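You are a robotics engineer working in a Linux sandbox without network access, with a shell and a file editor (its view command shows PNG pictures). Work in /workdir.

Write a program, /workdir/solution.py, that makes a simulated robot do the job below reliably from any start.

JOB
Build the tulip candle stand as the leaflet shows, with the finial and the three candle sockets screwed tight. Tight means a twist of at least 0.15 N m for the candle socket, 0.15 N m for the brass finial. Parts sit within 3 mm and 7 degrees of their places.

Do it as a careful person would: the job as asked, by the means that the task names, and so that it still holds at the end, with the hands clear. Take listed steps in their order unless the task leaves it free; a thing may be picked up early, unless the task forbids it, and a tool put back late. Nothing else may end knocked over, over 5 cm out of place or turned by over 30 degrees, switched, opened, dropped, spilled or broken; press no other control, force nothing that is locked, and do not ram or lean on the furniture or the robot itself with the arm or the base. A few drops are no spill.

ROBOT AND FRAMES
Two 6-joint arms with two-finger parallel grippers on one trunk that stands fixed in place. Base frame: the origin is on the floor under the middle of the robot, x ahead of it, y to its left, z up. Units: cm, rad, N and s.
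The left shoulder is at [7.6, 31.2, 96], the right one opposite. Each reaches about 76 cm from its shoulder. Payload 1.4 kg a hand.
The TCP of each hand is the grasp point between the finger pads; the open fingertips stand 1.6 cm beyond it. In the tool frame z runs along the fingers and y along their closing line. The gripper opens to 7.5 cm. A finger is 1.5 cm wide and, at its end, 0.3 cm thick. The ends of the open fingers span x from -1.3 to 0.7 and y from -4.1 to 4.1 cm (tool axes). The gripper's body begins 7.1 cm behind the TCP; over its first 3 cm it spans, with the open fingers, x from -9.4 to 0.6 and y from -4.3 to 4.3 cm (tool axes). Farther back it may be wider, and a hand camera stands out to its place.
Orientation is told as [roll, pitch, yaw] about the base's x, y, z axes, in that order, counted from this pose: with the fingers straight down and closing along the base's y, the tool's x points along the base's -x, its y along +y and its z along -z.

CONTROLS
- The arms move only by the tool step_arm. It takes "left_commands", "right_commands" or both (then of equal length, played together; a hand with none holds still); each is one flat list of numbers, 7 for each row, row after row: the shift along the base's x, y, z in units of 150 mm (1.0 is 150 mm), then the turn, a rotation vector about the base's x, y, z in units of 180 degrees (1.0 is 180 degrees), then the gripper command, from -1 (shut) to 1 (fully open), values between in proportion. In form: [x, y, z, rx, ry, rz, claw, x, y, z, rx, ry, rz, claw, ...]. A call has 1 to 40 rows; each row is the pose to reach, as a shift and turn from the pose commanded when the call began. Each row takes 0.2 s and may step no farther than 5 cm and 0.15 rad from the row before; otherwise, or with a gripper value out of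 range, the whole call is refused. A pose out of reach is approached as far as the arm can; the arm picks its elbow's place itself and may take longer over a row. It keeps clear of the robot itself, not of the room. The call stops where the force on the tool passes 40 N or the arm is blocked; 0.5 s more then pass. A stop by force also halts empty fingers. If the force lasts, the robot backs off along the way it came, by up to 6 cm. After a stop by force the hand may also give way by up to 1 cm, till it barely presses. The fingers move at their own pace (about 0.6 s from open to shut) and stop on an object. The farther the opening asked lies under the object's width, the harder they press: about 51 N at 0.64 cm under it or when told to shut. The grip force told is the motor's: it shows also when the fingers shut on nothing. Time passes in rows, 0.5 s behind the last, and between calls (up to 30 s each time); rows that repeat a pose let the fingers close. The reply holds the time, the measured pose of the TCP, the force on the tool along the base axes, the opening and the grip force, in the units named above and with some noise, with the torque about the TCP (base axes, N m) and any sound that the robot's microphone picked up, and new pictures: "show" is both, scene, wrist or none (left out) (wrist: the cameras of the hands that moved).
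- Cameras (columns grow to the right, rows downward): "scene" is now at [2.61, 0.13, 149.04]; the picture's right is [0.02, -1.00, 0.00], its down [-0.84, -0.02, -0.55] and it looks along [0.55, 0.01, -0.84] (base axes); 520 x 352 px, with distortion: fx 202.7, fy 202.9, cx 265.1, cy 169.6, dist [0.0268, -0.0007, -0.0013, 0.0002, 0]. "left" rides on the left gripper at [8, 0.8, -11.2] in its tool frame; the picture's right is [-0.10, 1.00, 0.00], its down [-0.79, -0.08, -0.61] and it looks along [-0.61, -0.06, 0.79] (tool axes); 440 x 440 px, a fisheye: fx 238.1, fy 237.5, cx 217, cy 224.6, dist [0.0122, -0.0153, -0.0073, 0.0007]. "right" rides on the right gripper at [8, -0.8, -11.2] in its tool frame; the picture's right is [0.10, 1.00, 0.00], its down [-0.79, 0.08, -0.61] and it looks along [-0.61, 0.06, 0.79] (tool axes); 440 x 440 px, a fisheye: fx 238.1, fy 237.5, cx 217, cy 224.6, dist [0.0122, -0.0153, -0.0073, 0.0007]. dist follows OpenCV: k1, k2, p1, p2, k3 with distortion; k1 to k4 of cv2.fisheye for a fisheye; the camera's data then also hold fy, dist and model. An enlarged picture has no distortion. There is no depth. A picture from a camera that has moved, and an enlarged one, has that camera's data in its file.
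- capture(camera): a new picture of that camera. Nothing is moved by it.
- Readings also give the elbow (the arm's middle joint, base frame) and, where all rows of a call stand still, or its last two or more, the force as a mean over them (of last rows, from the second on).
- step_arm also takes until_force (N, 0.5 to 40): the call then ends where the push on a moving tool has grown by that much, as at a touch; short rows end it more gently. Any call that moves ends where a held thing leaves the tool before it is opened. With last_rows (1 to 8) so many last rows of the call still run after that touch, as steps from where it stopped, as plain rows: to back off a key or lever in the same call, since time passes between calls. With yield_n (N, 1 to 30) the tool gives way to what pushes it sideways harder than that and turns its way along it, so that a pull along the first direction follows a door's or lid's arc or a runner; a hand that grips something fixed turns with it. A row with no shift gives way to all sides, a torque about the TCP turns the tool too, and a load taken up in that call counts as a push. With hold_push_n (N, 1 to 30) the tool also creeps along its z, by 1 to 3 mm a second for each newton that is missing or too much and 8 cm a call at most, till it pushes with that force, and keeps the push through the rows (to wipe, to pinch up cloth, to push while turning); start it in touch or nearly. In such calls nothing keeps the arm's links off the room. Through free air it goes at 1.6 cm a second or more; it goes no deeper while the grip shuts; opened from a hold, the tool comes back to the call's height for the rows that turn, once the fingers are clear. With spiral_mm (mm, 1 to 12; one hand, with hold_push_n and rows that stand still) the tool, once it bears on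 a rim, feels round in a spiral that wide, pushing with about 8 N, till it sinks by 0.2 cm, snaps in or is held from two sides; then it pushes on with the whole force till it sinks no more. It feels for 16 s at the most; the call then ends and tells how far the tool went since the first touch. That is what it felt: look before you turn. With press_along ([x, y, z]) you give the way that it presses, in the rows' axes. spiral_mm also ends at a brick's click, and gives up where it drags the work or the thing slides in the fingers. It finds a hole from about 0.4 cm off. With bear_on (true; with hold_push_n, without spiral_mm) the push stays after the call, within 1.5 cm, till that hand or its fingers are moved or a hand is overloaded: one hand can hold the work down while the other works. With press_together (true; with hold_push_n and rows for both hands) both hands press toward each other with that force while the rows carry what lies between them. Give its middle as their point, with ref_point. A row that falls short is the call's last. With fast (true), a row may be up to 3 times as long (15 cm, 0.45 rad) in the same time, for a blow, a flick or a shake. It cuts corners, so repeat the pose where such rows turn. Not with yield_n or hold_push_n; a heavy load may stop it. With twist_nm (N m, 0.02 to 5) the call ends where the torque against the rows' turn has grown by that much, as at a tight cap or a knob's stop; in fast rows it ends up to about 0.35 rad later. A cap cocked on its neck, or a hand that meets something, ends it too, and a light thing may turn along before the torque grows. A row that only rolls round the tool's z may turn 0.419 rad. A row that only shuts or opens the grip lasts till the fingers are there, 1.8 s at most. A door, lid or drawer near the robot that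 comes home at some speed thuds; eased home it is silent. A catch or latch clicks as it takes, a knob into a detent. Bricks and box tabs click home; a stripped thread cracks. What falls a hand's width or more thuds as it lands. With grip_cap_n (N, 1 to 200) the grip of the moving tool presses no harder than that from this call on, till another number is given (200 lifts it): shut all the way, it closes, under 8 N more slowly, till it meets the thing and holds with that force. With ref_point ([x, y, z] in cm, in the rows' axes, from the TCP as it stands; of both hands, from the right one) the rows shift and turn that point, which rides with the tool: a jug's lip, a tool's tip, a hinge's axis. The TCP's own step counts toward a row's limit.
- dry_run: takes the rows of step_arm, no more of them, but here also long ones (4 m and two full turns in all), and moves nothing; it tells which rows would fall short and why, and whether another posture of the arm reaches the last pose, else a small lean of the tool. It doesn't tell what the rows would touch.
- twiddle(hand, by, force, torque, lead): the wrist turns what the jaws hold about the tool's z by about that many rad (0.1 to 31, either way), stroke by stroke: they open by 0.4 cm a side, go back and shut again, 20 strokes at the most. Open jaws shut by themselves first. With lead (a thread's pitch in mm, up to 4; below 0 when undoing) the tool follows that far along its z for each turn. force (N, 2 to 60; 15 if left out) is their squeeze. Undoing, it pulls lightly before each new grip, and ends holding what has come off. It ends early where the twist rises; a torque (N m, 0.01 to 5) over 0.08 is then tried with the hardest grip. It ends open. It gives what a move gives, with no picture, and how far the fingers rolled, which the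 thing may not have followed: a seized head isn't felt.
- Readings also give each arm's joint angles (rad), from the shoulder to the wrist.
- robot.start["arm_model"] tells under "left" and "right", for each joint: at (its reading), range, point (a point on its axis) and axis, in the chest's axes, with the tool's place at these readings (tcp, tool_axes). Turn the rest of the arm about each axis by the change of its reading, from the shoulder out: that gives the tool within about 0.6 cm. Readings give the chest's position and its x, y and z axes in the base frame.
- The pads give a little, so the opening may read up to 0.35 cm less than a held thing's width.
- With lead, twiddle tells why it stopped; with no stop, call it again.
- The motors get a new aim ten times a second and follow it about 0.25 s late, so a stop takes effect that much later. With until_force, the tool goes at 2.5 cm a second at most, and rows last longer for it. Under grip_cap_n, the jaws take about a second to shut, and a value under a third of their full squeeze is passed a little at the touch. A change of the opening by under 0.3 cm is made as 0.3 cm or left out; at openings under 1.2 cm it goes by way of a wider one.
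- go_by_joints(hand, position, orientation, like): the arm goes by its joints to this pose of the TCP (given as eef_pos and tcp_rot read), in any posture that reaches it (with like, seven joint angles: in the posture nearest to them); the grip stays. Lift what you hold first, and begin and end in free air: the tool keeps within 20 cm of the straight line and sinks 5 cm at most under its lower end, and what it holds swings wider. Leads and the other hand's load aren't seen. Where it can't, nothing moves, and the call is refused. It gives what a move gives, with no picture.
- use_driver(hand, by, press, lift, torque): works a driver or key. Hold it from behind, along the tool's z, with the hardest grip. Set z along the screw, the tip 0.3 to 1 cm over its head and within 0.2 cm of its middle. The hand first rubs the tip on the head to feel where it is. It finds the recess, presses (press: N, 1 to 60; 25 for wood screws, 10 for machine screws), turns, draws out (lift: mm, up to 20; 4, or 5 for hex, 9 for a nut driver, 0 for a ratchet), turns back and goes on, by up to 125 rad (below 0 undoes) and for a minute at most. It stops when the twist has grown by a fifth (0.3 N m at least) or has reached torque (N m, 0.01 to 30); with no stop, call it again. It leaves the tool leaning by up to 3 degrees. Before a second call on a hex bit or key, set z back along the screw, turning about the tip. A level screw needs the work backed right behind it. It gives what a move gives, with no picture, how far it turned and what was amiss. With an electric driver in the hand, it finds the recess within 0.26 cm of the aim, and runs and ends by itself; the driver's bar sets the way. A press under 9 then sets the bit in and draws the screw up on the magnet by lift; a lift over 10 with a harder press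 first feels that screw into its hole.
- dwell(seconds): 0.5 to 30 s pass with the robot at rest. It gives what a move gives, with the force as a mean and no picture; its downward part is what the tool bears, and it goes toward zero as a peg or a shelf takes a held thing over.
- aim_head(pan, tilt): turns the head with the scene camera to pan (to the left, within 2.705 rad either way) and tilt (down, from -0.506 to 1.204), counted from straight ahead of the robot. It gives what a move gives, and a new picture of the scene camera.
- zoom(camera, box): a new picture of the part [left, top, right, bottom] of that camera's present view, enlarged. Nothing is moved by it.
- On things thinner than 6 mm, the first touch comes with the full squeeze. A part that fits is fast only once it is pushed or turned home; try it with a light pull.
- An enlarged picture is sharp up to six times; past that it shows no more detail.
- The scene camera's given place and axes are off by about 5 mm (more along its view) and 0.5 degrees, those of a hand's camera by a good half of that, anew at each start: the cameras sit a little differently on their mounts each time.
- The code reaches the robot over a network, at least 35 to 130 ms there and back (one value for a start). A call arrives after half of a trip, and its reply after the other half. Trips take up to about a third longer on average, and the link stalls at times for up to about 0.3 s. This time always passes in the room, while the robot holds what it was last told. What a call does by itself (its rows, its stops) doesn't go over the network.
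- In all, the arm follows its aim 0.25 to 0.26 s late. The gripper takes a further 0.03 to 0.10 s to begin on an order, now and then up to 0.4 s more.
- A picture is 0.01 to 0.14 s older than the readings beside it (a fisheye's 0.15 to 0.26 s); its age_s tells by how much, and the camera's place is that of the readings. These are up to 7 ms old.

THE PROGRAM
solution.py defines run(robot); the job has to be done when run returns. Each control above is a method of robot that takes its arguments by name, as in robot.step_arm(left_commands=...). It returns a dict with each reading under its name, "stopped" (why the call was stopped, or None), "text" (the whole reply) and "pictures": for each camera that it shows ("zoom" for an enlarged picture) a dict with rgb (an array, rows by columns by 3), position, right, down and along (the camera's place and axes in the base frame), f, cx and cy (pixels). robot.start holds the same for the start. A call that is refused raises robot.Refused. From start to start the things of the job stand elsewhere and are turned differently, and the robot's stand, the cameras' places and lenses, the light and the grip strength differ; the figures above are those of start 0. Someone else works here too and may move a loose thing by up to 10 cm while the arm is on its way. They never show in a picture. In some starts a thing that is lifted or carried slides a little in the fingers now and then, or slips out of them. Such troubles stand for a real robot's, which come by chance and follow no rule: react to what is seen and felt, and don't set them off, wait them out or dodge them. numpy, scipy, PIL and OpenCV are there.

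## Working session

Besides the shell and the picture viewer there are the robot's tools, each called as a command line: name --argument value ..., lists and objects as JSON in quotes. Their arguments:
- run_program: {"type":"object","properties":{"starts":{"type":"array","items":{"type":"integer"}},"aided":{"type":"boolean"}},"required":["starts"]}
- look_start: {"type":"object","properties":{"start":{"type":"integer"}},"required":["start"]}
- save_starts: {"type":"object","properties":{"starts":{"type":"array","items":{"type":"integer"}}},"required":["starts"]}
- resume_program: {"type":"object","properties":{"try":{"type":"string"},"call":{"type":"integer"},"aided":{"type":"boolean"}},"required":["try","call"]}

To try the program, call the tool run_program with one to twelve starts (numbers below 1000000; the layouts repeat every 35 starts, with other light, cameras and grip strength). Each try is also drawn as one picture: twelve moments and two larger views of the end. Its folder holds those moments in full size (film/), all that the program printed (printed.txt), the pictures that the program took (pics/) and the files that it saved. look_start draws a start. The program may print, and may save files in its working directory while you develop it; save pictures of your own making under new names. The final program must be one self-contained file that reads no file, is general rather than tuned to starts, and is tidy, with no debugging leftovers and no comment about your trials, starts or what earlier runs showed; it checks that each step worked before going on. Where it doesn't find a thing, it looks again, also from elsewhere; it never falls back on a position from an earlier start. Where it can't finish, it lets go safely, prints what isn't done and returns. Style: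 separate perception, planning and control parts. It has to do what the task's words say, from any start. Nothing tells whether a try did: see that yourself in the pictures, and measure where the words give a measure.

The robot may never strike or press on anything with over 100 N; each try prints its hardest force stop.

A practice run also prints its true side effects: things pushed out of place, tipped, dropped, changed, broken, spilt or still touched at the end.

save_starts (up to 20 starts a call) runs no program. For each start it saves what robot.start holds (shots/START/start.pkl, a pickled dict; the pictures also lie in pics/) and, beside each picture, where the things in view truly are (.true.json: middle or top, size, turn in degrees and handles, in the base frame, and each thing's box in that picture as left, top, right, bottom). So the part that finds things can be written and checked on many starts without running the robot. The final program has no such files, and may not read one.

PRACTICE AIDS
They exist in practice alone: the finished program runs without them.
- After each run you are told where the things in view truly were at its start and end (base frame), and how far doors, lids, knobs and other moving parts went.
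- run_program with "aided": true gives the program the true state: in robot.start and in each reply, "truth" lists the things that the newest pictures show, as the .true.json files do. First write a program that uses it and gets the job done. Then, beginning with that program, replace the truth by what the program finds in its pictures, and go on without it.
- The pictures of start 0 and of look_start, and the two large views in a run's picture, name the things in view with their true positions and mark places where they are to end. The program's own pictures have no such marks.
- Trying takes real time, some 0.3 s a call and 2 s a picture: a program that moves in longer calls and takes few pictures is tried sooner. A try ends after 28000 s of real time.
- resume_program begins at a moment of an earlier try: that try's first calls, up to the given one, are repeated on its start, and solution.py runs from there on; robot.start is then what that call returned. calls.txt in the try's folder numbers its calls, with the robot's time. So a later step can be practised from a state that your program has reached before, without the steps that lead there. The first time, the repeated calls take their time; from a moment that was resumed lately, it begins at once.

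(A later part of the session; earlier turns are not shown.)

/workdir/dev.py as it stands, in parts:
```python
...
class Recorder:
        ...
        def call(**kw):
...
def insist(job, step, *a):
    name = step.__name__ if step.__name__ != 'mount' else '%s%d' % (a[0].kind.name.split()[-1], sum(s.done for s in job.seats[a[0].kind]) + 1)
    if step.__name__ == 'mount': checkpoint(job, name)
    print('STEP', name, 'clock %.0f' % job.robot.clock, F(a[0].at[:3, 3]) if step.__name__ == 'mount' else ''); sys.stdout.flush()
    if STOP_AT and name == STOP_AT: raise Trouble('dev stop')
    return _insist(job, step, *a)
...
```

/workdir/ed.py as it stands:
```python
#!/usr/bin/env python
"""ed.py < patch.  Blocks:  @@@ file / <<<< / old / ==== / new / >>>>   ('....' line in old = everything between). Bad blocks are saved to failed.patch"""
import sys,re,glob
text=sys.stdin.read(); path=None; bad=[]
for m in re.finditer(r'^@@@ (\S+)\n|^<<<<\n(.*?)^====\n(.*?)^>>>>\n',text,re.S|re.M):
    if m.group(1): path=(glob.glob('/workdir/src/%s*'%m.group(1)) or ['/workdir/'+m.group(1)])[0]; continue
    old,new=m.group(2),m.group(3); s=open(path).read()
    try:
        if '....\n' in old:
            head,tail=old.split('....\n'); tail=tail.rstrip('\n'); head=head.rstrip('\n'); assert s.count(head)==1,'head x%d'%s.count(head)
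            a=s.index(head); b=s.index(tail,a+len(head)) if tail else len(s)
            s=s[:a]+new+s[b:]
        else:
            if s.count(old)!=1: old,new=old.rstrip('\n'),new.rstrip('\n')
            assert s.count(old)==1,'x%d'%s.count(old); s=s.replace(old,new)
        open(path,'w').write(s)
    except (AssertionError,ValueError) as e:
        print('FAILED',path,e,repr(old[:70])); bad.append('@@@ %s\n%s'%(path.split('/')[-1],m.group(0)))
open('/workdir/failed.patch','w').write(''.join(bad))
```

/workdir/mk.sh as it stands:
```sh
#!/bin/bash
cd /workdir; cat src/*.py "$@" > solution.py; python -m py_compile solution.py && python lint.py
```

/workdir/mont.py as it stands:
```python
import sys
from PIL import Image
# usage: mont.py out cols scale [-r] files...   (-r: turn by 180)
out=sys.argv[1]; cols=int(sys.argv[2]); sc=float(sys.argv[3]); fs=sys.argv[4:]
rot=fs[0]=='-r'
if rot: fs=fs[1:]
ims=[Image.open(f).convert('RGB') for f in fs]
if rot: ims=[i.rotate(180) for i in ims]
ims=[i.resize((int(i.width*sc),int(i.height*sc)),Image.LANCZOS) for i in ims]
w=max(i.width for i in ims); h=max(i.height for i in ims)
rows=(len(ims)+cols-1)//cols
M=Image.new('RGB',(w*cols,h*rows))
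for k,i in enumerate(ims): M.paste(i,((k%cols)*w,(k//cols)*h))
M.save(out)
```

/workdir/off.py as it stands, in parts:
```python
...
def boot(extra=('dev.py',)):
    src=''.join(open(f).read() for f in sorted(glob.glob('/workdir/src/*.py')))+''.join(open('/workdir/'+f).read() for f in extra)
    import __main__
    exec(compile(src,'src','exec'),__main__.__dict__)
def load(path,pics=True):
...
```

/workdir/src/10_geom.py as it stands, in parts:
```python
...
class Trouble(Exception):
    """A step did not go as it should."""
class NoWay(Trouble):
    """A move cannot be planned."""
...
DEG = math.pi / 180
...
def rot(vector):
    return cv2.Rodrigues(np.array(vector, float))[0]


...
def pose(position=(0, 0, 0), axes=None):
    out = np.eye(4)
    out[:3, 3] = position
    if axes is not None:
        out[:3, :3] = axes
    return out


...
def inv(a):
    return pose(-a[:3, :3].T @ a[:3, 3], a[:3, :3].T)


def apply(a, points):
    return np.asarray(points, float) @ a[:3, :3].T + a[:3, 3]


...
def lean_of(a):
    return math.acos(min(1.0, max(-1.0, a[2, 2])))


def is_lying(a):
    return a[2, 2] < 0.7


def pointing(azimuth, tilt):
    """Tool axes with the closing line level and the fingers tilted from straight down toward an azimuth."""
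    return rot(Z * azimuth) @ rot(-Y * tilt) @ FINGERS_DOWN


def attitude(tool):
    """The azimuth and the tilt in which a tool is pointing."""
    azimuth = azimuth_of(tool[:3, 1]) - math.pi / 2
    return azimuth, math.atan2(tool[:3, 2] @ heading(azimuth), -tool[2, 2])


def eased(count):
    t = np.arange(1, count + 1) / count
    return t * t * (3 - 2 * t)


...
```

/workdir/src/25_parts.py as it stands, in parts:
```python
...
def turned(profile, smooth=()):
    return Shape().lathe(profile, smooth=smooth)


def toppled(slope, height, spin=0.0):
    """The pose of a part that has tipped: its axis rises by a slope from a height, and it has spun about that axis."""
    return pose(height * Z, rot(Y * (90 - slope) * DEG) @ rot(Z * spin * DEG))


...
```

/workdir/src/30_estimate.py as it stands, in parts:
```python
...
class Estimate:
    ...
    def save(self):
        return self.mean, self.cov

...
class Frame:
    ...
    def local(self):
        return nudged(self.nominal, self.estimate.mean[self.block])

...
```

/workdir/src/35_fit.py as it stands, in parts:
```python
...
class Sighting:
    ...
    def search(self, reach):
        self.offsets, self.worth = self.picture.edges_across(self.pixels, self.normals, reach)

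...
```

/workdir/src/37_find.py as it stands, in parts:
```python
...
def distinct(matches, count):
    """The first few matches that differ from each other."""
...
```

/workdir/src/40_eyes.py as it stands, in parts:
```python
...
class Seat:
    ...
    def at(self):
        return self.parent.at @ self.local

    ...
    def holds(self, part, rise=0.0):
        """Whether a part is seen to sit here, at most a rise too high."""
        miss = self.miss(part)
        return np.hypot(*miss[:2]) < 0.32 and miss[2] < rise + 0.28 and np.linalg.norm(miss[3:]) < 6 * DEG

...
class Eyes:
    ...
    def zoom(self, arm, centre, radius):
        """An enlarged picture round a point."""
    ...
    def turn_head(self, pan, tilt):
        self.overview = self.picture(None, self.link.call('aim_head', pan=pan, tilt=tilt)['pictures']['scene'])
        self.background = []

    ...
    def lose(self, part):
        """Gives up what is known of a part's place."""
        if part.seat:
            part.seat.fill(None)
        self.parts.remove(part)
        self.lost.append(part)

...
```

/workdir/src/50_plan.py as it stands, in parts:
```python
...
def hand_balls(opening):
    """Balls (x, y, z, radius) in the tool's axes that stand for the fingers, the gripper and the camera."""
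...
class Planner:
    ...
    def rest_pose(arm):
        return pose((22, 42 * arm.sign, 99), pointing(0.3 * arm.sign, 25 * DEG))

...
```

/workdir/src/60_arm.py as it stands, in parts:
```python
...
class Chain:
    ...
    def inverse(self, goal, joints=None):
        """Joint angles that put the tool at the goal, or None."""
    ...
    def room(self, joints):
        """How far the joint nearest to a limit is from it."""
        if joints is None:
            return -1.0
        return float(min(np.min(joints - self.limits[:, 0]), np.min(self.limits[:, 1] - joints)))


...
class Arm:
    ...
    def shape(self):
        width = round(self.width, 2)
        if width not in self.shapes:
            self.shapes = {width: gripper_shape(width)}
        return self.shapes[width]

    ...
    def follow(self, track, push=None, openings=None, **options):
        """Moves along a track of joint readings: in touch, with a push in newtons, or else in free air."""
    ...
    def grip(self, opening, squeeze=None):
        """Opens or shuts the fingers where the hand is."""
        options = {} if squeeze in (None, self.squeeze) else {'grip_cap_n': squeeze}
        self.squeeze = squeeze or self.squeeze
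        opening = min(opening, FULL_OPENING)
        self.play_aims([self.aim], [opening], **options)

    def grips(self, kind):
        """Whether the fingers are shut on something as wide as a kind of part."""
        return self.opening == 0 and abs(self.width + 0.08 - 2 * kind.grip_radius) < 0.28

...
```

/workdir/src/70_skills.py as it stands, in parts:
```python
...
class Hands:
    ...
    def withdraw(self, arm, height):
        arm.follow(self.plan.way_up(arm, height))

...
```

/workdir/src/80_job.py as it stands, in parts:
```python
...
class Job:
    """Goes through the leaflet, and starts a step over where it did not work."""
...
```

```bash
cd /workdir; grep -H "examined" runs/02[1-9]*/log.txt | sed 's/runs\///; s/\/log.txt: *examined//' | cut -c1-150; echo; for r in runs/02[459]_*; do awk '/^STEP/{s=$2} /inspect miss/{l=$0} /start_thread/{gsub(/.*miss \[ */,"",l); split(l,a," "); printf "%s:%s ", substr(s,1,1), a[3]}' $r/log.txt; done | tr ' ' '\n' | sort -t: -k1,1 -k2,2n | tr '\n' ' '; sed -n 100,173p src/10_geom.py
```

```text
023_start70 candle socket OK [ 39.2 -23.1  76.3] lean 2 yaw 0 ([39.0, -23.1, 75.9], 0, -93.0)
023_start71 wax pan OK [ 54.4 -38.5  75.2] lean 0 yaw 0 ([54.0, -38.4, 75.1], 0, -91.0)
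023_start77 glass OK [ 26.6 -40.2  79.6] lean 0 yaw 0 ([27.6, -39.4, 79.1], 0, -89.0)
023_start77 wax pan OK [ 32.4 -31.2  75. ] lean 0 yaw 0 ([33.0, -30.3, 75.1], 0, -28.0)
023_start77 wax pan REJECTED [ 61.1 -16.1  75.7] lean 27 yaw 0 ([36.8, -1.6, 88.6], 0, -81.0)
023_start77 wax pan REJECTED [49.2 12.7 75.7] lean 26 yaw 0 ([36.8, -1.6, 88.6], 0, -81.0)
023_start77 wax pan REJECTED [ 62.3 -15.7  75.7] lean 27 yaw 0 ([36.8, -1.6, 88.6], 0, -81.0)
023_start77 wax pan OK [ 63.4 -13.8  73.9] lean 21 yaw 0 ([36.8, -1.6, 88.6], 0, -81.0)
023_start80 finial OK [52.2 33.6 76.9] lean 0 yaw 0 None
023_start80 candle OK [48.8 36.4 78.1] lean 0 yaw 0 ([50.4, 36.5, 77.7], 0, -90.0)
023_start80 wax pan OK [ 52.5 -18.5  75.3] lean 0 yaw 0 ([53.9, -18.3, 75.1], 0, -89.0)
023_start81 wax pan OK [ 35.2 -35.2  74.9] lean 0 yaw 0 ([34.3, -35.2, 75.1], 0, -87.0)
024_start111 locking disc OK [60.8 32.6 75.2] lean 0 yaw 0 ([60.3, 32.9, 75.1], 0, -91.0)
024_start113 branch REJECTED [64.6 34.9 75.2] lean 86 yaw 13 ([61.1, 34.8, 77.0], 0, -80.0)
024_start113 branch REJECTED [44.6 -5.5 76.6] lean 24 yaw 122 ([40.2, -3.5, 86.9], 0, -141.0)
024_start113 branch REJECTED [35.5 -5.6 76.3] lean 0 yaw -85 ([40.2, -3.5, 86.9], 0, -141.0)
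024_start113 branch REJECTED [ 79.6 -14.7  76.6] lean 25 yaw 177 ([49.1, -2.1, 86.9], 0, -21.0)
024_start113 branch REJECTED [29.9 31.  76.3] lean 0 yaw 99 ([61.1, 34.8, 77.0], 0, -80.0)
024_start113 branch REJECTED [62.9 33.3 77.2] lean 25 yaw -74 ([61.1, 34.8, 77.0], 0, -80.0)
024_start113 branch REJECTED [64.7 33.6 75.2] lean 87 yaw 21 ([61.1, 34.8, 77.0], 0, -80.0)
024_start113 branch REJECTED [ 78.4 -14.6  76.3] lean 0 yaw -159 ([49.1, -2.1, 86.9], 0, -21.0)
024_start113 branch REJECTED [ 80.3 -11.7  76.5] lean 25 yaw 125 ([49.1, -2.1, 86.9], 0, -21.0)
024_start113 branch REJECTED [30.3 22.2 76.3] lean 0 yaw 103 ([40.2, -3.5, 86.9], 0, -141.0)
024_start113 branch REJECTED [62.6 33.8 77.1] lean 24 yaw 65 ([61.1, 34.8, 77.0], 0, -80.0)
024_start113 branch REJECTED [57.   3.1 76.5] lean 25 yaw -153 ([49.1, -2.1, 86.9], 0, -21.0)
024_start113 branch REJECTED [29.9 33.4 76.2] lean 0 yaw -79 ([61.1, 34.8, 77.0], 0, -80.0)
024_start113 branch REJECTED [62.5 34.5 77.1] lean 24 yaw -99 ([61.1, 34.8, 77.0], 0, -80.0)
024_start113 branch REJECTED [60.9 33.9 75.1] lean 88 yaw -175 ([61.1, 34.8, 77.0], 0, -80.0)
024_start113 branch REJECTED [34.7 -0.2 76.2] lean 0 yaw -97 ([40.2, -3.5, 86.9], 0, -141.0)
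024_start113 branch REJECTED [ 82.5 -13.3  74.6] lean 86 yaw 30 ([49.1, -2.1, 86.9], 0, -21.0)
024_start113 branch REJECTED [28.1 31.  76.5] lean 25 yaw -84 ([61.1, 34.8, 77.0], 0, -80.0)
024_start113 branch REJECTED [63.1 34.5 75.2] lean 86 yaw -161 ([61.1, 34.8, 77.0], 0, -80.0)
024_start113 branch REJECTED [61.6 33.7 75.1] lean 87 yaw -175 ([61.1, 34.8, 77.0], 0, -80.0)
024_start113 branch REJECTED [ 81.1 -14.1  74.6] lean 86 yaw 170 ([49.1, -2.1, 86.9], 0, -21.0)
024_start113 branch REJECTED [34.  40.  76.2] lean 0 yaw -86 ([61.1, 34.8, 77.0], 0, -80.0)
024_start113 branch REJECTED [61.3 31.4 77.1] lean 24 yaw -109 ([61.1, 34.8, 77.0], 0, -80.0)
024_start113 branch REJECTED [60.  32.9 77.1] lean 25 yaw 122 ([61.1, 34.8, 77.0], 0, -80.0)
024_start113 branch REJECTED [57.5  6.8 76.5] lean 25 yaw -163 ([49.1, -2.1, 86.9], 0, -21.0)
024_start113 branch REJECTED [64.9 30.3 75.2] lean 86 yaw -96 ([61.1, 34.8, 77.0], 0, -80.0)
024_start113 branch REJECTED [ 76.3 -13.7  76.5] lean 24 yaw 179 ([49.1, -2.1, 86.9], 0, -21.0)
024_start114 wax pan OK [ 39.5 -32.1  74.9] lean 0 yaw 0 ([39.2, -31.6, 75.1], 0, -86.0)
024_start118 candle socket OK [43.  -7.4 76.4] lean 1 yaw 0 ([43.2, -7.9, 75.9], 0, -85.0)
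024_start120 glass OK [ 36.9 -31.5  79.1] lean 0 yaw 0 ([37.9, -30.7, 79.1], 0, -95.0)
024_start122 candle socket OK [ 49.4 -26.9  76. ] lean 0 yaw 0 ([49.2, -27.1, 75.9], 0, -91.0)
025_start141 glass OK [ 34.6 -45.   79.2] lean 0 yaw 0 None
025_start147 candle socket OK [ 37.6 -25.2  76.4] lean 0 yaw 0 None
025_start151 wax pan OK [ 34.6 -30.2  75. ] lean 0 yaw 0 None
025_start158 glass OK [ 51.5 -40.6  79.1] lean 0 yaw 0 None
029_start179 wax pan OK [ 37.5 -28.8  75.1] lean 0 yaw 0 ([37.6, -28.0, 75.1], 0, -92.0)
029_start181 wax pan OK [ 57.7 -16.4  75.1] lean 0 yaw 0 ([57.6, -15.7, 75.1], 0, -89.0)
029_start181 candle socket OK [ 46.6 -12.7  76.4] lean 1 yaw 0 ([46.7, -12.2, 75.9], 180, 43.0)
029_start183 candle socket OK [ 41.7 -20.1  76.1] lean 0 yaw 0 ([41.3, -19.0, 75.9], 0, -90.0)
029_start183 candle socket OK [ 48.4 -22.8  76.3] lean 89 yaw -111 ([48.1, -21.5, 76.0], 90, -19.0)
029_start183 glass REJECTED [22.1 -5.5 76.9] lean 87 yaw 178 ([42.4, 6.1, 92.8], 0, -39.0)
029_start183 glass REJECTED [61.9 62.  76.8] lean 78 yaw 84 ([42.4, 6.1, 92.8], 0, -39.0)
029_start183 glass REJECTED [22.3 -6.3 77. ] lean 87 yaw 179 ([42.4, 6.1, 92.8], 0, -39.0)
029_start183 glass REJECTED [61.  57.5 76.9] lean 77 yaw 85 ([42.4, 6.1, 92.8], 0, -39.0)
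029_start183 glass REJECTED [20.8 -5.9 76.7] lean 90 yaw -174 ([42.4, 6.1, 92.8], 0, -39.0)
029_start183 glass REJECTED [22.  -5.7 76.9] lean 88 yaw 177 ([42.4, 6.1, 92.8], 0, -39.0)
029_start183 glass REJECTED [21.9 -6.6 76.9] lean 88 yaw -172 ([42.4, 6.1, 92.8], 0, -39.0)
029_start183 glass REJECTED [20.9 -7.4 76.7] lean 90 yaw -174 ([42.4, 6.1, 92.8], 0, -39.0)
029_start183 glass REJECTED [59.2 54.2 76.9] lean 77 yaw 83 ([42.4, 6.1, 92.8], 0, -39.0)
029_start187 candle socket OK [ 40.4 -20.1  75.9] lean 0 yaw 0 ([39.7, -20.4, 75.9], 0, -91.0)

f:7.5 f:7.5 f:7.5 f:7.5 f:7.5 f:7.5 f:7.5 f:7.5 f:7.6 f:7.6 f:7.6 f:7.6 f:7.6 f:7.6 f:7.6 f:7.6 f:7.6 f:7.6 f:7.6 f:7.6 f:7.6 f:7.6 f:7.7 f:7.7 f:7.7 f:7.7 f:7.7 f:7.7 f:7.7 f:7.8 f:7.8 f:7.8 f:7.8 f:7.8 f:9.1 s:0.6 s:2.1 s:2.2 s:2.3 s:2.6 s:2.6 s:2.7 s:2.7 s:2.7 s:2.7 s:2.7 s:2.7 s:2.8 s:2.8 s:2.8 s:2.8 s:2.9 s:2.9 s:2.9 s:2.9 s:2.9 s:2.9 s:2.9 s:2.9 s:2.9 s:2.9 s:2.9 s:2.9 s:2.9 s:3. s:3. s:3. s:3. s:3. s:3. s:3. s:3. s:3. s:3. s:3. s:3. s:3.1 s:3.1 s:3.1 s:3.1 s:3.1 s:3.1 s:3.1 s:3.1 s:3.1 s:3.1 s:3.1 s:3.1 s:3.1 s:3.1 s:3.1 s:3.1 s:3.1 s:3.1 s:3.1 s:3.1 s:3.1 s:3.2 s:3.2 s:3.2 s:3.2 s:3.2 s:3.2 s:3.2 s:3.2 s:3.2 s:3.2 s:3.2 s:3.3 s:3.3 s:3.3 s:3.3 s:3.3 s:3.3 s:3.3 s:3.3 s:3.3 s:3.3 s:3.3 s:3.4 s:3.4 s:3.4 s:3.4 s:3.4 s:3.5 s:3.6 s:3.9 s:4.1 s:4.4 s:4.9 s:4.9 s:5.2 s:5.2 s:5.3 s:6.4 s:7.1     out = np.eye(6)
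    out[:3, 3:] = [[0, arm[2], -arm[1]], [-arm[2], 0, arm[0]], [arm[1], -arm[0], 0]]
    return out


def both(axes):
    """Turns the two halves of a twist."""
    out = np.zeros((6, 6))
    out[:3, :3] = out[3:, 3:] = axes
    return out


def turned_about(a, point, angle):
    """The pose turned about the vertical through a point."""
    return upright(point, angle) @ pose(-np.asarray(point)) @ a


def turn_between(a, b):
    """The shortest rotation that takes direction a to direction b."""
    axis = np.cross(a, b)
    return rot(unit(axis) * math.atan2(np.linalg.norm(axis), np.dot(a, b)))


def heading(azimuth):
    return np.array([math.cos(azimuth), math.sin(azimuth), 0.0])


def azimuth_of(v):
    return math.atan2(v[1], v[0])


def wrap(angle, period=2 * math.pi):
    return (angle + period / 2) % period - period / 2


def ramp(values, low, high):
    return np.clip((values - low) / (high - low), 0, 1)


def box_gaps(beyond):
    """Distances from a box, from how far points lie beyond its faces along the last axis."""
    return np.linalg.norm(np.maximum(beyond, 0), axis=-1) + np.minimum(beyond.max(axis=-1), 0)


def lean_of(a):
    return math.acos(min(1.0, max(-1.0, a[2, 2])))


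def is_lying(a):
    return a[2, 2] < 0.7


def pointing(azimuth, tilt):
    """Tool axes with the closing line level and the fingers tilted from straight down toward an azimuth."""
    return rot(Z * azimuth) @ rot(-Y * tilt) @ FINGERS_DOWN


def attitude(tool):
    """The azimuth and the tilt in which a tool is pointing."""
    azimuth = azimuth_of(tool[:3, 1]) - math.pi / 2
    return azimuth, math.atan2(tool[:3, 2] @ heading(azimuth), -tool[2, 2])


def eased(count):
    t = np.arange(1, count + 1) / count
    return t * t * (3 - 2 * t)


def line(start, goal, stride=1.5, sweep=0.0):
    """Tool poses, one a row, along a straight way that begins and ends gently; a joint may turn by sweep on it."""
    twist = difference(goal, start)
    count = math.ceil(1.5 * max(np.linalg.norm(twist[:3]) / stride, max(np.linalg.norm(twist[3:]), sweep) / 0.08) + 0.5)
    return [nudged(start, share * twist) for share in eased(count)]
```

```bash
cd /workdir; cat src/37_find.py; cat x9.py
```

```text
# =====================================================================================
# Perception: the table, and the search for parts on it
# =====================================================================================

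class Layout:
    """A map of the trays, and of the stretch of table that they span."""

    CELL, CORNER, SIZE = 0.5, np.array([10.0, -80.0]), (160, 320)

    def __init__(self, outlines):
        self.outlines = sorted(outlines, key=lambda corners: -corners[:, 1].mean())
        self.trays = [corners.mean(axis=0) for corners in self.outlines]
        self.places = [np.mean(self.trays, axis=0), *self.trays]
        self.bounds = ConvexHull(np.vstack(outlines)).equations

    @classmethod
    def floors(cls, picture, level):
        """The corners of the two largest patches in a picture that look like the floors of trays."""
        cells = np.stack(np.meshgrid(*map(np.arange, cls.SIZE), indexing='ij'), axis=2).reshape(-1, 2)
        pixels = picture.project(np.c_[cls.CORNER + cls.CELL * cells, np.full(len(cells), level + 1.0)])
        grey = (Picture.sample(picture.tints['tray'], pixels.reshape(*cls.SIZE, 2)) > 0.6).astype(np.uint8)
        grey = cv2.morphologyEx(grey, cv2.MORPH_OPEN, np.ones((2, 2), np.uint8))
        patches = cv2.findContours(grey, cv2.RETR_EXTERNAL, cv2.CHAIN_APPROX_SIMPLE)[0]
        boxes = [cv2.minAreaRect(patch) for patch in sorted(patches, key=cv2.contourArea, reverse=True)]
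        floors = [cls.CORNER + cls.CELL * cv2.boxPoints(box)[:, ::-1] for box in boxes
                  if 18 < min(box[1]) * cls.CELL and max(box[1]) * cls.CELL < 42]
        return [corners for corners in floors if 28 < corners[:, 0].mean() < 66][:2]

    def on_tray(self, points):
        """How far points lie within the crest of a tray's rim; outside of it that is below zero."""
        gaps = []
        for middle, corners in zip(self.trays, self.outlines):
            sides = np.diff(corners[:3], axis=0)
            halves = (np.linalg.norm(sides, axis=1) + RIM_WIDTH) / 2
            gaps.append(box_gaps(np.abs((points[..., :2] - middle) @ unit(sides).T) - halves))
        return -np.minimum(*gaps)

    def within(self, points):
        """How far points lie within the stretch that the trays span."""
        return -np.max(points[..., :2] @ self.bounds[:, :2].T + self.bounds[:, 2], axis=-1)

    def ground(self, points):
        """How high above the table a thing stands at these points."""
        return TRAY_FLOOR * ramp(self.on_tray(points), -1.0, 1.0)

    def room(self, points):
        """How far these points are from the trays and from where the table may end."""
        return np.minimum(-self.on_tray(points), self.within(points) + 2.7)


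class Match:
    """A place where a picture seems to show a part of some kind in one of its ways to rest."""

    def __init__(self, camera, kind, shape, rest, place, score):
        self.camera, self.kind, self.shape, self.score = camera, kind, shape, score
        self.rest, self.at = rest, shifted(rest, place)

    def spread(self, propped=False):
        """How far the part may be from there, if it rests flat or else is propped up on something."""
        lying = is_lying(self.at)
        yaw = 0.1 if self.kind.round and not lying else 6
        return spread(0.7, 12, 0.8, 1.5 * yaw) if propped else spread(0.5, 2 if lying else 0.2, 0.1 if lying else 0.03, yaw)

    def differs(self, other):
        marks = np.array([(0, 0, 0), (0, 0, self.kind.height), self.kind.grip_point])
        return self.shape is not other.shape or np.abs(apply(self.at, marks) - apply(other.at, marks)).max() > 0.9


def gap_between(one, other):
    """How far apart two parts or matches are, seen from above."""
    one, other = (thing.kind.cylinders(thing.at) for thing in (one, other))
    return np.min(cdist(one[:, :2], other[:, :2]) - one[:, 3:4] - other[:, 3])


def uncovered(picture, parts):
    """The pixels that none of these parts takes up."""
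    mask = np.ones(picture.size[::-1], np.uint8)
    rim = np.array([heading(k * math.pi / 6) for k in range(12)])
    for part in parts:
        for x, y, radius, low, high in part.kind.bulk:
            corners = np.vstack([(x, y, z) + (radius + 0.25) * rim for z in (low, high + 0.25)])
            pixels = picture.project(apply(part.at, corners))
            if picture.inside(pixels, -100).all():
                cv2.fillConvexPoly(mask, cv2.convexHull(np.round(pixels).astype(np.int32)), 0)
    return mask


def distinct(matches, count):
    """The first few matches that differ from each other."""
    chosen = []
    for match in matches:
        if len(chosen) < count and all(match.differs(other) for other in chosen):
            chosen.append(match)
    return chosen


def search(picture, mask, kind, rests, shape, layout, level, bonus=0.0):
    """The places on the table where a kind, resting in one of some ways, fits the edges and tints in a mask of a picture."""
    tint = cv2.blur(picture.tints[kind.tint], (5, 5)) * mask
    rows, columns = np.nonzero(tint[::2, ::2] > 0.3)
    seeds, eye = 2.0 * np.c_[columns, rows], picture.camera.at[:3, 3]
    found = []
    for rest in rests if len(seeds) else ():
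        mark = apply(rest, kind.mark)
        spots = picture.on_level(seeds, level + TRAY_FLOOR + mark[2])
        spots = picture.on_level(seeds, level + layout.ground(spots - mark)[:, None] + mark[2])
        usable = np.flatnonzero((layout.within(spots - mark) > -14) & picture.inside(seeds))
        cells = np.floor(spots[usable, :2] / (0.11 * (eye[2] - level))).astype(int) @ (1000, 1)
        for cell in np.unique(cells):
            members = usable[cells == cell]
            centre = spots[members].mean(axis=0)
            sighting = Sighting(picture, Anchor(None, shifted(rest, centre - mark), shape), [], 50)
            if len(members) < 4 or sighting.framed < 0.9 * sighting.wanted or sighting.outline.sum() < 8:
                continue
            shifts = seeds[members] - picture.project(centre)
            scores = sighting.edge_scores(sighting.pixels + shifts[:, None], 2) + 0.5 * sighting.contrast(kind.tint, shifts)
            found += [Match(picture.camera, kind, shape, rest, spots[members[i]] - mark, scores[i] + bonus)
                      for i in np.argsort(-scores)[:12:3] if scores[i] > kind.likeness * (1 - 2 * bonus)]
    return found
def claim(n):
    for k in range(n):
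        try: os.close(os.open('/workdir/v/slot%d' % k, os.O_CREAT | os.O_EXCL)); return k
        except FileExistsError: pass
        except OSError: return None
_build = Job.build
def build_x(job):
    slot = claim(3); print('slot', slot, os.getcwd())
    if slot is None: return _build(job)
    job.prepare(); rng = np.random.default_rng(slot); hands, plan, eyes = job.hands, job.plan, job.eyes
    for n, kind in enumerate([CANDLE, BRANCH, SOCKET, GLASS, CANDLE, BRANCH, FINIAL, SOCKET, PAN, CANDLE, GLASS, BRANCH, DISC]):
        print('STEP drop%d%s' % (n, kind.name.split()[-1]), 'clock %.0f' % job.robot.clock)
        try:
            parts = [p for p in eyes.loose if p.kind is kind and not is_lying(p.at) and not any(np.linalg.norm(p.at[:2, 3] - d) < 0.5 for d in job.__dict__.setdefault('dd', []))]
            move = plan.choose_fetch(parts)
            if not move: continue
            arm, part = move[:2]; hands.pick(*move)
            share, up = rng.uniform(0, 0.65), rng.uniform(2, 13)
            goal = shifted(arm.at, share * (eyes.foot.at[:3, 3] - arm.at[:3, 3]) * (1, 1, 0) + up * share ** 0.3 * Z)
            hands.go(arm, goal); print('DROP', kind, F(part.at[:3, 3]), 'call', job.robot.n)
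            arm.grip(kind.opening); arm.held = None; eyes.lose(part)
            job.recover(); checkpoint(job, 'drop%d' % n)
            lying = [p for p in eyes.loose if is_lying(p.at) and p.kind is kind]
            move = plan.choose_fetch(lying) if n in (0, 1, 2, 3, 6) else None
            if move:
                hands.pick(*move); print('REPICKED'); hands.put_down(move[0]); job.recover()
        except Trouble as t:
            print('Trouble:', t)
            try: job.recover()
            except Trouble as t: print('Trouble: again', t)
Job.build = build_x
```

```bash
cd /workdir; python mont.py v/m.png 3 1.0 runs/029_start181/f155.jpg runs/029_start181/f158.jpg runs/029_start181/f149.jpg runs/029_start181/f171.jpg; cat replay.py
```

```text
"replay.py run checkpoint [pictures]: runs the present code from a checkpoint against recorded replies (perception test)"
import sys,os,off,time
RUN,ck=sys.argv[1:3]; most=int(sys.argv[3]) if len(sys.argv)>3 else 8
off.boot(tuple(['dev.py']+sys.argv[4:]))
R=off.load('/workdir/runs/%s/rec.pkl'%RUN,False)
first=int(open('/workdir/runs/%s/log.txt'%RUN).readline().split()[-1]) if R[0][2]['clock']>0 else 0
os.makedirs('/workdir/v/rp',exist_ok=True); os.chdir('/workdir/v/rp'); os.system('rm -f f*.jpg')
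class Done(BaseException): pass
class Tape:
    Refused=type('Refused',(Exception,),{})
    def __init__(s): s.start=R[0][2]; s.pics=0
    def __getattr__(s,name):
        def call(**kw):
            k=s.i+1
            if name=='step_arm' and R[k][0]!='step_arm': return dict(s.lastmove,stopped=None)
            while R[k][0]!=name or R[k][1].get('camera')!=kw.get('camera'):
                for a in job.arms: a.read(R[k][2])
                k+=1
            s.i=k; r=R[k][2]
            if name=='step_arm': s.lastmove=r
            if r.get('pictures'):
                s.pics+=1
                if s.pics>most: raise Done()
                r=dict(r,pictures={c:dict(p,rgb=cv2.imdecode(np.frombuffer(p['rgb'],np.uint8),1)) for c,p in r['pictures'].items()})
            return r
        return call
tape=Tape(); robot=Recorder(tape); job=restore(robot,'/workdir/runs/%s/ck_%s.pkl'%(RUN,ck)); tape.i=robot.n-first
t0=time.time()
try: job.build()
except Done: print('done',time.time()-t0)
```

View /workdir/v/m.png

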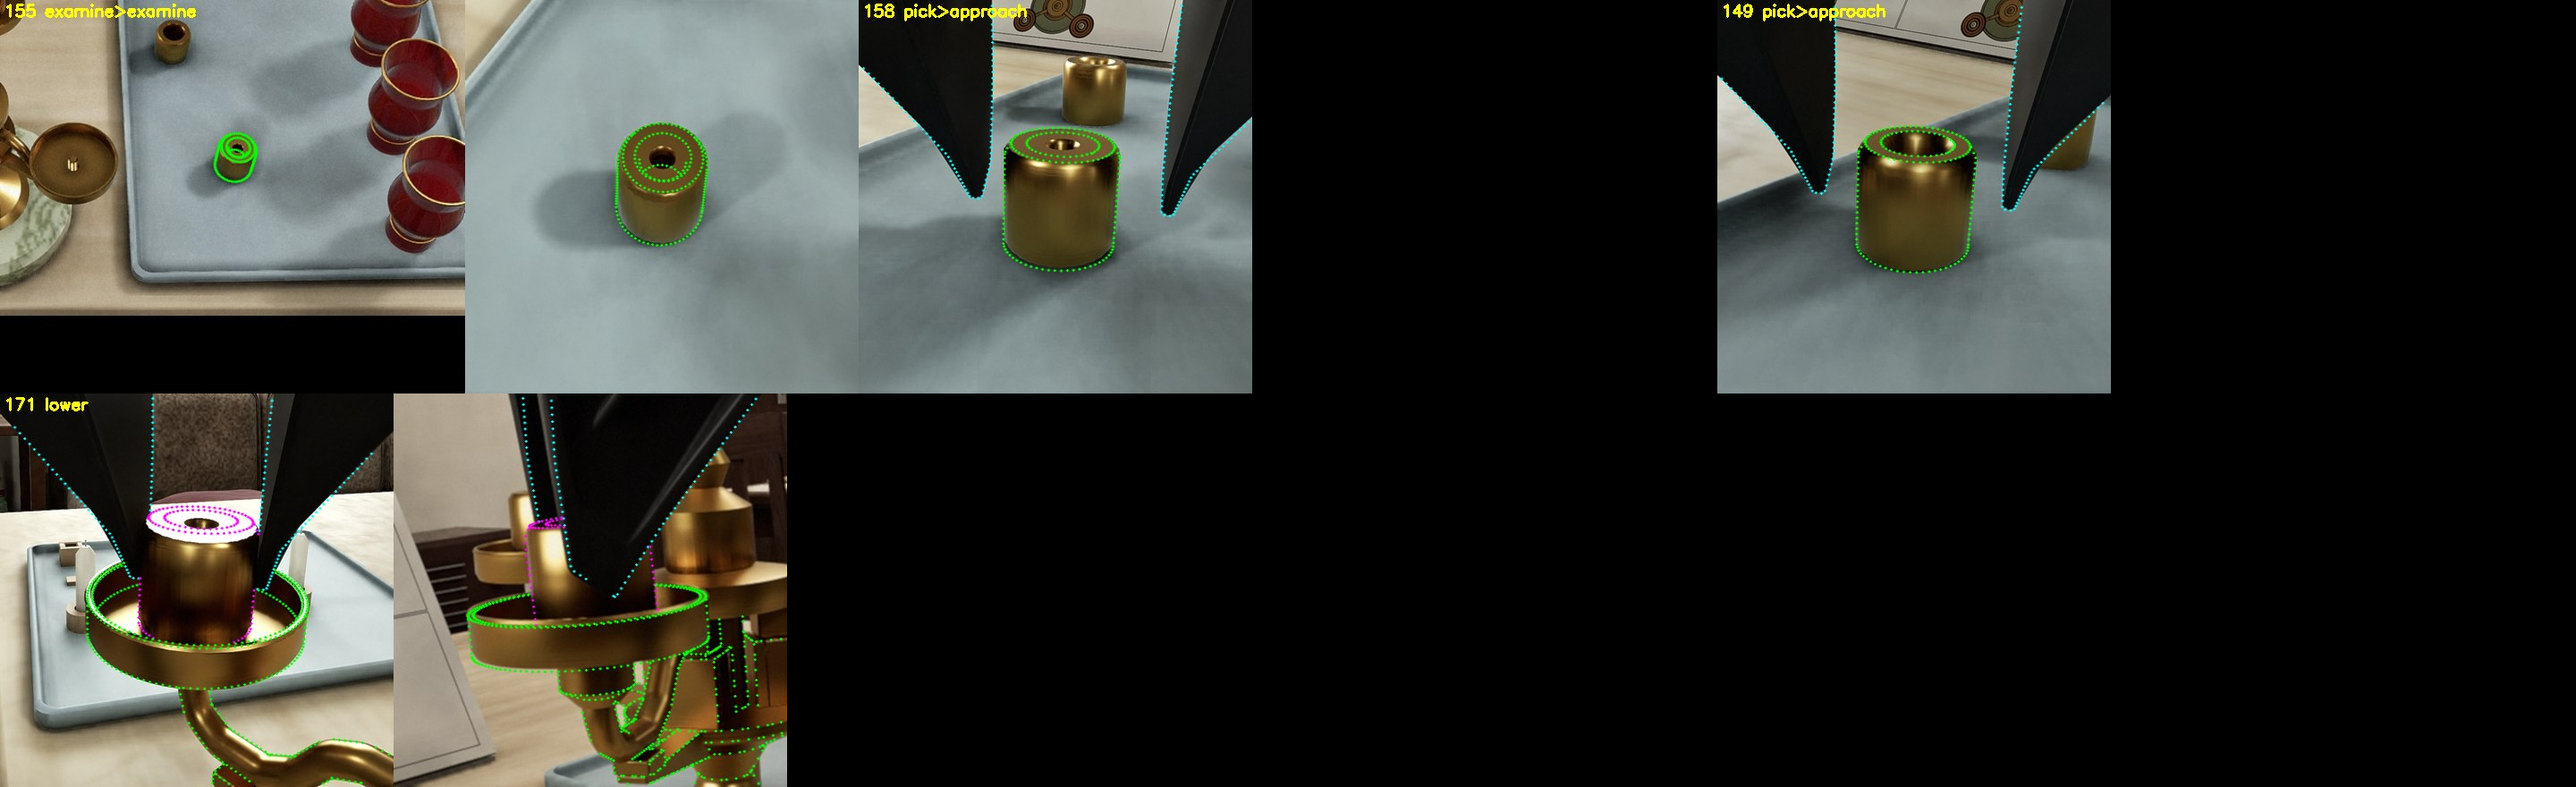

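```bash
cd /workdir; cat > /tmp/p.txt <<'EOF'
@@@ 25
<<<<
    it stands in one of some yaws, or lies in one of the falls.
====
    it stands in one of some yaws, or lies in one of the falls, or stands on its head and then has the shape upended.
>>>>
<<<<
stored=None, yaws=(0.0,), falls=(), screws=False):
====
stored=None, yaws=(0.0,), falls=(), upended=None, screws=False):
>>>>
<<<<
        self.count, self.tint, self.stored, self.likeness = count, tint, stored or shape, likeness
====
        self.count, self.tint, self.stored, self.upended, self.likeness = count, tint, stored or shape, upended, likeness
>>>>
<<<<
              falls=[toppled(0, 1.435)], screws=True)
====
              falls=[toppled(0, 1.435)], screws=True,
              upended=turned([(0, 0), (1.28, 0), (1.435, 0.3), (1.435, 2.7), (0.41, 2.7), (0.41, 1.7), (0, 1.7)], smooth=(2,)))
>>>>
@@@ 40
<<<<
    def slips(self, amounts):
====
    @property
    def upended(self):
        return self.shape is self.kind.upended

    def slips(self, amounts):
>>>>
<<<<
            matches += search(picture, free * stirred, kind, kind.rests + kind.falls, kind.shape, *ground, 0.15)
====
            matches += search(picture, free * stirred, kind, kind.rests + kind.falls, kind.shape, *ground, 0.15)
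            if kind.upended:
                matches += search(picture, free * stirred, kind, kind.rests, kind.upended, *ground, 0.1)
>>>>
<<<<
                standing = [match for match in rivals if not is_lying(match.at)]
                lost[i].rivals = distinct(standing[:1] + rivals, 7) if self.background and lost[i] is not self.foot else []
====
                standing = {match.shape: match for match in reversed(rivals) if not is_lying(match.at)}
                doubtful = self.background and lost[i] is not self.foot
                lost[i].rivals = distinct([*standing.values(), *rivals], 8) if doubtful else []
>>>>
@@@ 50
<<<<
        for rank, (tilt, azimuths) in enumerate(holds(at, bool(seat))):
====
        for rank, (tilt, azimuths) in enumerate([] if seat and part.upended else holds(at, bool(seat))):
>>>>
<<<<
        The part is to rest as it did before; where that is out of reach, it is let go just above the tray as it hangs.
        """
====
        The part is to rest as it did before; where that is out of reach, it is let go just above the tray as it hangs.
        One that stood on its head is tipped so far that it will sink on its side.
        """
>>>>
<<<<
        resting = rot(-Z * attitude(resting)[0]) @ resting[:3, :3]
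====
        resting = rot(-Z * attitude(resting)[0]) @ resting[:3, :3]
        if part.upended:
            resting, seat = rot(Y * 65 * DEG) @ rot(-Z * attitude(inv(part.local))[0]) @ part.local[:3, :3].T, None
>>>>
@@@ 70
<<<<
        if part.shape is not kind.shape:
            self.eyes.holders.append(part.at[:3, 3])
====
        if part.shape is not kind.shape and not part.upended:
            self.eyes.holders.append(part.at[:3, 3])
            part.shape = kind.shape
>>>>
<<<<
        arm.held, part.shape = part, kind.shape
====
        arm.held = part
>>>>
<<<<
            if aside < 0.3 and height < end + (0.2 if part.kind.screws else 0.3):
====
            if part.kind.upended and height < 0.13:
                part.shape = part.kind.upended
                raise Trouble('the %s met no thread, so it is upside down' % part.kind)
            if aside < 0.3 and height < end + (0.2 if part.kind.screws else 0.3):
>>>>
<<<<
        self.withdraw(arm, part.kind.lift)

    def release(self, arm):
====
        self.withdraw(arm, part.kind.lift)
        if part.upended:
            self.eyes.lose(part)

    def release(self, arm):
>>>>
@@@ 80
<<<<
            if arm.held and not (keep_hold and arm.grips(arm.held.kind)):
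====
            if arm.held and (arm.held.upended or not (keep_hold and arm.grips(arm.held.kind))):
>>>>
EOF
./ed.py < /tmp/p.txt; ./mk.sh; grep -n "^class Shape" -A50 src/20_shape.py | head -80; python replay.py 029_start181 socket2 17 2>&1 | cut -c1-200 | tail -14
```

```text
unused globals []
unused members ['np']
unknown attrs ['Refused', 'apply', 'as_euler', 'as_matrix', 'as_rotvec', 'default_rng', 'equations', 'from_euler', 'from_matrix', 'from_rotvec', 'laplace', 'start', 'uniform']
long lines 0
6:class Shape:
7-    """A rigid body made of turned surfaces and convex blocks."""
8-
9-    def __init__(self, spacing=0.15, error=0.03):
10-        self.spacing, self.error = spacing, error
11-        self.cones, self.blocks, self.creases, self.flanks = [], [], [], []
12-        self.reach = 0.0
13-
14-    def lathe(self, profile, at=None, smooth=()):
15-        """A surface turned about z from (radius, height) points, with the material on their left.
16-
17-        Corners listed in smooth show an edge only as an outline.
18-        """
19-        at = np.eye(4) if at is None else at
20-        profile = np.asarray(profile, float)
21-        self.reach = max(self.reach, np.linalg.norm(at[:3, 3]) + np.linalg.norm(profile, axis=1).max())
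22-        step = unit(np.diff(profile, axis=0))
23-        normals = np.c_[step[:, 1], -step[:, 0]]
24-        for i, ((r0, z0), (r1, z1)) in enumerate(zip(profile[:-1], profile[1:])):
25-            self.cones.append(np.r_[at[:3, 3], at[:3, 2], r0, z0, r1, z1])
26-            if abs(z1 - z0) > 0.1 and normals[i, 0] > 0:
27-                count = max(1, round(math.hypot(r1 - r0, z1 - z0) / self.spacing))
28-                for t in (np.arange(count) + 0.5) / count:
29-                    self.flanks.append(np.r_[at[:3, 3], at[:3, 2], r0 + t * (r1 - r0), z0 + t * (z1 - z0), normals[i]])
30-        for i in range(1, len(profile) - 1):
31-            radius, height = profile[i]
32-            if radius < 0.05:
33-                continue
34-            count = max(12, round(2 * math.pi * radius / self.spacing))
35-            angle = np.arange(count) * 2 * math.pi / count
36-            out = np.outer(np.cos(angle), at[:3, 0]) + np.outer(np.sin(angle), at[:3, 1])
37-            up = at[:3, 2]
38-            self.creases.append(np.c_[at[:3, 3] + radius * out + height * up, np.cross(up, out),
39-                                      normals[i - 1, 0] * out + normals[i - 1, 1] * up,
40-                                      normals[i, 0] * out + normals[i, 1] * up, np.full(count, i not in smooth)])
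41-        return self
42-
43-    def tube(self, path, radius):
44-        """A bent rod through the given points."""
45-        path = np.asarray(path, float)
46-        for a, b in zip(path[:-1], path[1:]):
47-            self.lathe([(radius, 0), (radius, np.linalg.norm(b - a))], pose(a, turn_between(Z, unit(b - a))))
48-        return self
49-
50-    def block(self, corners, at=None, edges=True):
51-        """A convex block from its corners."""
52-        corners = np.asarray(corners, float) if at is None else apply(at, corners)
53-        self.reach = max(self.reach, np.linalg.norm(corners, axis=1).max())
54-        planes = ConvexHull(corners).equations
55-        _, first = np.unique(np.round(planes, 4) + 0.0, axis=0, return_index=True)
56-        planes = planes[np.sort(first)]
   [call 755 stopped: stopped in row 10 (right hand): the held thing left the tool; the commanded pose is now the measured one]
Trouble: stopped in row 10 (right hand): the held thing left the tool; the commanded pose is now the measured one
  #151 survey>find_stand: foot 0.56/380 d0.1; branch 0.42/108 d0.1; branch 0.38/94 d0.1; branch 0.50/52 d0.1; pan 0.64/361 d0.2; pan 0.71/313 d0.1; disc 0.73/160 d0.1; socket 0.55/162 d0.1; finial 0.5
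  #152 survey: glass 0.00/0,0.00/0,0.70/398 d0.1; glass 0.00/0,0.00/0,0.70/436 d0.1; glass 0.00/0,0.00/0,0.73/445 d0.1; socket 0.70/195,0.00/0,0.70/195 d0.1; candle 0.58/22,0.53/182,0.00/0 d0.0; candl
    adopt candle socket [ 46.8 -12.8  74.6] lean 0 yaw 0 score 0.97
  #153 survey: socket 0.74/145,0.00/0,0.72/145 d0.3
    survey lost [] foot [43.7  6.9 74. ]
  #154 examine>examine: right 0.76/155 d0.0; foot 0.44/381 d15.2; glass 0.68/322 d16.0; glass 0.64/377 d11.6; glass 0.68/397 d7.7
  #155 examine>examine: socket 0.71/144,0.74/141 d0.0
Trouble: 'NoneType' object has no attribute 'robot'
  #156 survey>find_stand: foot 0.55/380 d0.0; branch 0.43/108 d0.0; branch 0.36/94 d0.0; branch 0.50/52 d0.1; pan 0.64/361 d0.0; pan 0.72/314 d0.0; disc 0.73/160 d0.0; socket 0.55/162 d0.1; finial 0.5
  #157 survey: glass 0.00/0,0.00/0,0.69/398 d0.1; glass 0.00/0,0.00/0,0.70/436 d0.1; glass 0.00/0,0.00/0,0.73/446 d0.1; socket 0.70/195,0.00/0,0.70/195 d0.1; candle 0.56/22,0.54/182,0.00/0 d0.0; candl
    survey lost [] foot [43.7  6.9 74. ]
done 17.73275327682495
```

```bash
cd /workdir; cat > /tmp/p.txt <<'EOF'
@@@ 50
<<<<
            resting, seat = rot(Y * 65 * DEG) @ rot(-Z * attitude(inv(part.local))[0]) @ part.local[:3, :3].T, None
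====
            resting, seat = rot(Y * 65 * DEG * (not is_lying(part.rest))) @ resting, None
>>>>
@@@ 40
<<<<
all(lean_of(part.at) < 6 * DEG for part in self.loose):
====
all(lean_of(part.at) < 6 * DEG and not part.upended for part in self.loose):
>>>>
EOF
./ed.py < /tmp/p.txt; sed -i 's/^t0=time.time()/JOB[0]=job; t0=time.time()/' replay.py
cat > x13.py <<'EOF'
def _b(job):
    job.insist(job.look_round)
    for arm, tray in zip(job.arms, job.eyes.layout.trays): job.insist(job.calibrate, arm, tray)
    left, right = job.arms; eyes = job.eyes; out = []
    def shoot(who, tag):
        c = apply(right.at, (-3, 0, -7))
        pic = eyes.zoom(who, c, 13)
        fit = eyes.fit([pic], [right])
        out.append((tag, pic.rgb, pic.focal, pic.centre, inv(right.at) @ pic.camera.at, right.width))
        pickle.dump(out, open('grip.pkl', 'wb'))
    eyes.turn_head(-0.3, 0.85)
    for tag, at, az, tilt, roll in [('a', (36, -14, 110), 60, 90, 0), ('b', (36, -14, 110), 60, 90, 45), ('c', (36, -14, 110), 60, 90, 90), ('d', (36, -14, 110), 60, 90, -45),
                              ('e', (36, -14, 110), 60, 90, -90), ('f', (40, -18, 118), 10, 120, 0), ('g', (34, -10, 122), 80, 130, 0), ('h', (36, -20, 104), 0, 45, 0), ('i', (36, -20, 104), 0, 45, 90)]:
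        try:
            right.opening = 7.2
            goal = pose(at, pointing(az * DEG, tilt * DEG) @ rot(Z * roll * DEG))
            j = right.chain.inverse(goal, right.joints)
            if right.chain.room(j) < 0.05: print('skip', tag); continue
            n = math.ceil(np.abs(j - right.joints).max() / 0.07) + 3
            right.follow([right.joints + t * (j - right.joints) for t in eased(n)])
            right.link.call('dwell', seconds=0.5)
            shoot(None, tag)
        except Trouble as t: print('Trouble', tag, t)
    def go(arm, goal):
        j = arm.chain.inverse(goal, arm.joints)
        if arm.chain.room(j) < 0.05: raise NoWay('reach')
        arm.follow([arm.joints + t * (j - arm.joints) for t in eased(math.ceil(np.abs(j - arm.joints).max() / 0.07) + 3)]); arm.link.call('dwell', seconds=0.5)
    go(left, pose((27, 17, 112), pointing(-75 * DEG, 52 * DEG)))
    for tag, az, tilt, roll in [('j', 75, 90, 0), ('k', 75, 90, 90), ('l', 75, 60, 0), ('m', 40, 90, 0), ('n', 0, 30, 0), ('o', -30, 30, 0), ('p', 60, 30, 0)]:
        try:
            go(right, pose((33, -8, 116), pointing(az * DEG, tilt * DEG) @ rot(Z * roll * DEG))); shoot(left, tag)
        except Trouble as t: print('Trouble', tag, t)
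    go(right, job.plan.rest_pose(right))
    raise KeyboardInterrupt
Job.build = _b
EOF
./mk.sh dev.py x13.py | tail -1
```

```text
long lines 27
```

run_program --starts '[55]' --aided true

```text
start 55: the program ran to its end; ended at 156 s after 64 calls; force stops 0; side effects: none; picture: runs/030_start55/film.png
truly, at the start (base frame, cm): candle stand foot middle [42.9, -2.2, 81.9], turned -108.0 degrees; wax pan middle [31.0, -30.2, 75.1], turned -91.0 degrees; short candle middle [32.7, 23.7, 77.7], turned -84.0 degrees; red tulip glass middle [30.9, -39.5, 79.1], turned -91.0 degrees; brass branch middle [49.0, 34.4, 77.0], turned -84.0 degrees; brass branch middle [40.4, 33.6, 77.0], turned -84.0 degrees; wax pan middle [39.6, -30.4, 75.1], turned -91.0 degrees; short candle middle [41.3, 24.6, 77.7], turned -84.0 degrees; red tulip glass middle [48.1, -39.8, 79.1], turned -91.0 degrees; red tulip glass middle [39.5, -39.6, 79.1], turned -91.0 degrees; wax pan middle [48.2, -30.5, 75.1], turned -91.0 degrees; short candle middle [49.8, 25.4, 77.7], turned -84.0 degrees; brass branch middle [31.8, 32.8, 77.0], turned -84.0 degrees; locking disc middle [44.9, 18.4, 75.1], turned -84.0 degrees; candle socket middle [31.1, -22.5, 75.9], turned -91.0 degrees; candle socket middle [39.7, -22.7, 75.9], turned -91.0 degrees
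truly, at the end (base frame, cm): candle stand foot middle [42.9, -2.2, 81.9], turned -108.0 degrees; wax pan middle [31.0, -30.2, 75.1], turned -91.0 degrees; short candle middle [32.7, 23.7, 77.7], turned -84.0 degrees; red tulip glass middle [30.9, -39.5, 79.1], turned -91.0 degrees; brass branch middle [49.0, 34.4, 77.0], turned -84.0 degrees; brass branch middle [40.4, 33.6, 77.0], turned -84.0 degrees; wax pan middle [39.6, -30.4, 75.1], turned -91.0 degrees; short candle middle [41.3, 24.6, 77.7], turned -84.0 degrees; red tulip glass middle [48.1, -39.8, 79.1], turned -91.0 degrees; red tulip glass middle [39.5, -39.6, 79.1], turned -91.0 degrees; wax pan middle [48.2, -30.5, 75.1], turned -91.0 degrees; short candle middle [49.8, 25.4, 77.7], turned -84.0 degrees; brass branch middle [31.8, 32.8, 77.0], turned -84.0 degrees; locking disc middle [44.9, 18.4, 75.1], turned -84.0 degrees; candle socket middle [31.1, -22.5, 75.9], turned -91.0 degrees; candle socket middle [39.7, -22.7, 75.9], turned -91.0 degrees
calibrate Trouble n reach
calibrate Trouble o reach
calibrate Trouble p reach
  File "solution.py", line 3002, in run
    try: job.build()
         ~~~~~~~~~^^
  File "solution.py", line 3045, in _b
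    raise KeyboardInterrupt
KeyboardInterrupt
```

```bash
cd /workdir; cat > a47.py <<'EOF'
"overlay of hand balls on the gripper pictures"
import sys,off,pickle,numpy as np
off.boot(('dev.py',))
G=pickle.load(open('runs/030_start55/grip.pkl','rb')); ims=[]
for tag,rgb,f,c,cam,w in G:
    if len(sys.argv)>1 and tag not in sys.argv[1]: continue
    s=float(sys.argv[2]) if len(sys.argv)>2 else 1.0
    im=np.ascontiguousarray(cv2.resize((255*(rgb/255.)**0.5).astype(np.uint8),None,fx=s,fy=s,interpolation=cv2.INTER_CUBIC))
    B=hand_balls(round(w,1)); P=apply(inv(cam),B[:,:3]); U=(P[:,:2]/P[:,2:]*f+c+0.5)*s
    if len(sys.argv)<4:
        for u,b,p in zip(U,B,P): cv2.circle(im,tuple(int(16*x) for x in u),max(12,int(16*s*b[3]*f[0]/p[2])),(0,255,0),1,cv2.LINE_AA,4)
    cv2.putText(im,'%s cam %s'%(tag,np.round(cam[:3,3])),(4,18),0,0.6,(255,255,0),2)
    ims.append(im)
h=max(i.shape[0] for i in ims); w=max(i.shape[1] for i in ims); cols=4 if len(ims)>6 else 2 if len(ims)<5 else 3
ims=[np.pad(i,((0,h-i.shape[0]),(0,w-i.shape[1]),(0,0))) for i in ims]; ims+=[0*ims[0]]*(-len(ims)%cols)
Image.fromarray(np.vstack([np.hstack(ims[k:k+cols]) for k in range(0,len(ims),cols)])).save('v/m.png')
EOF
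python a47.py
```

```text
(no output)
```

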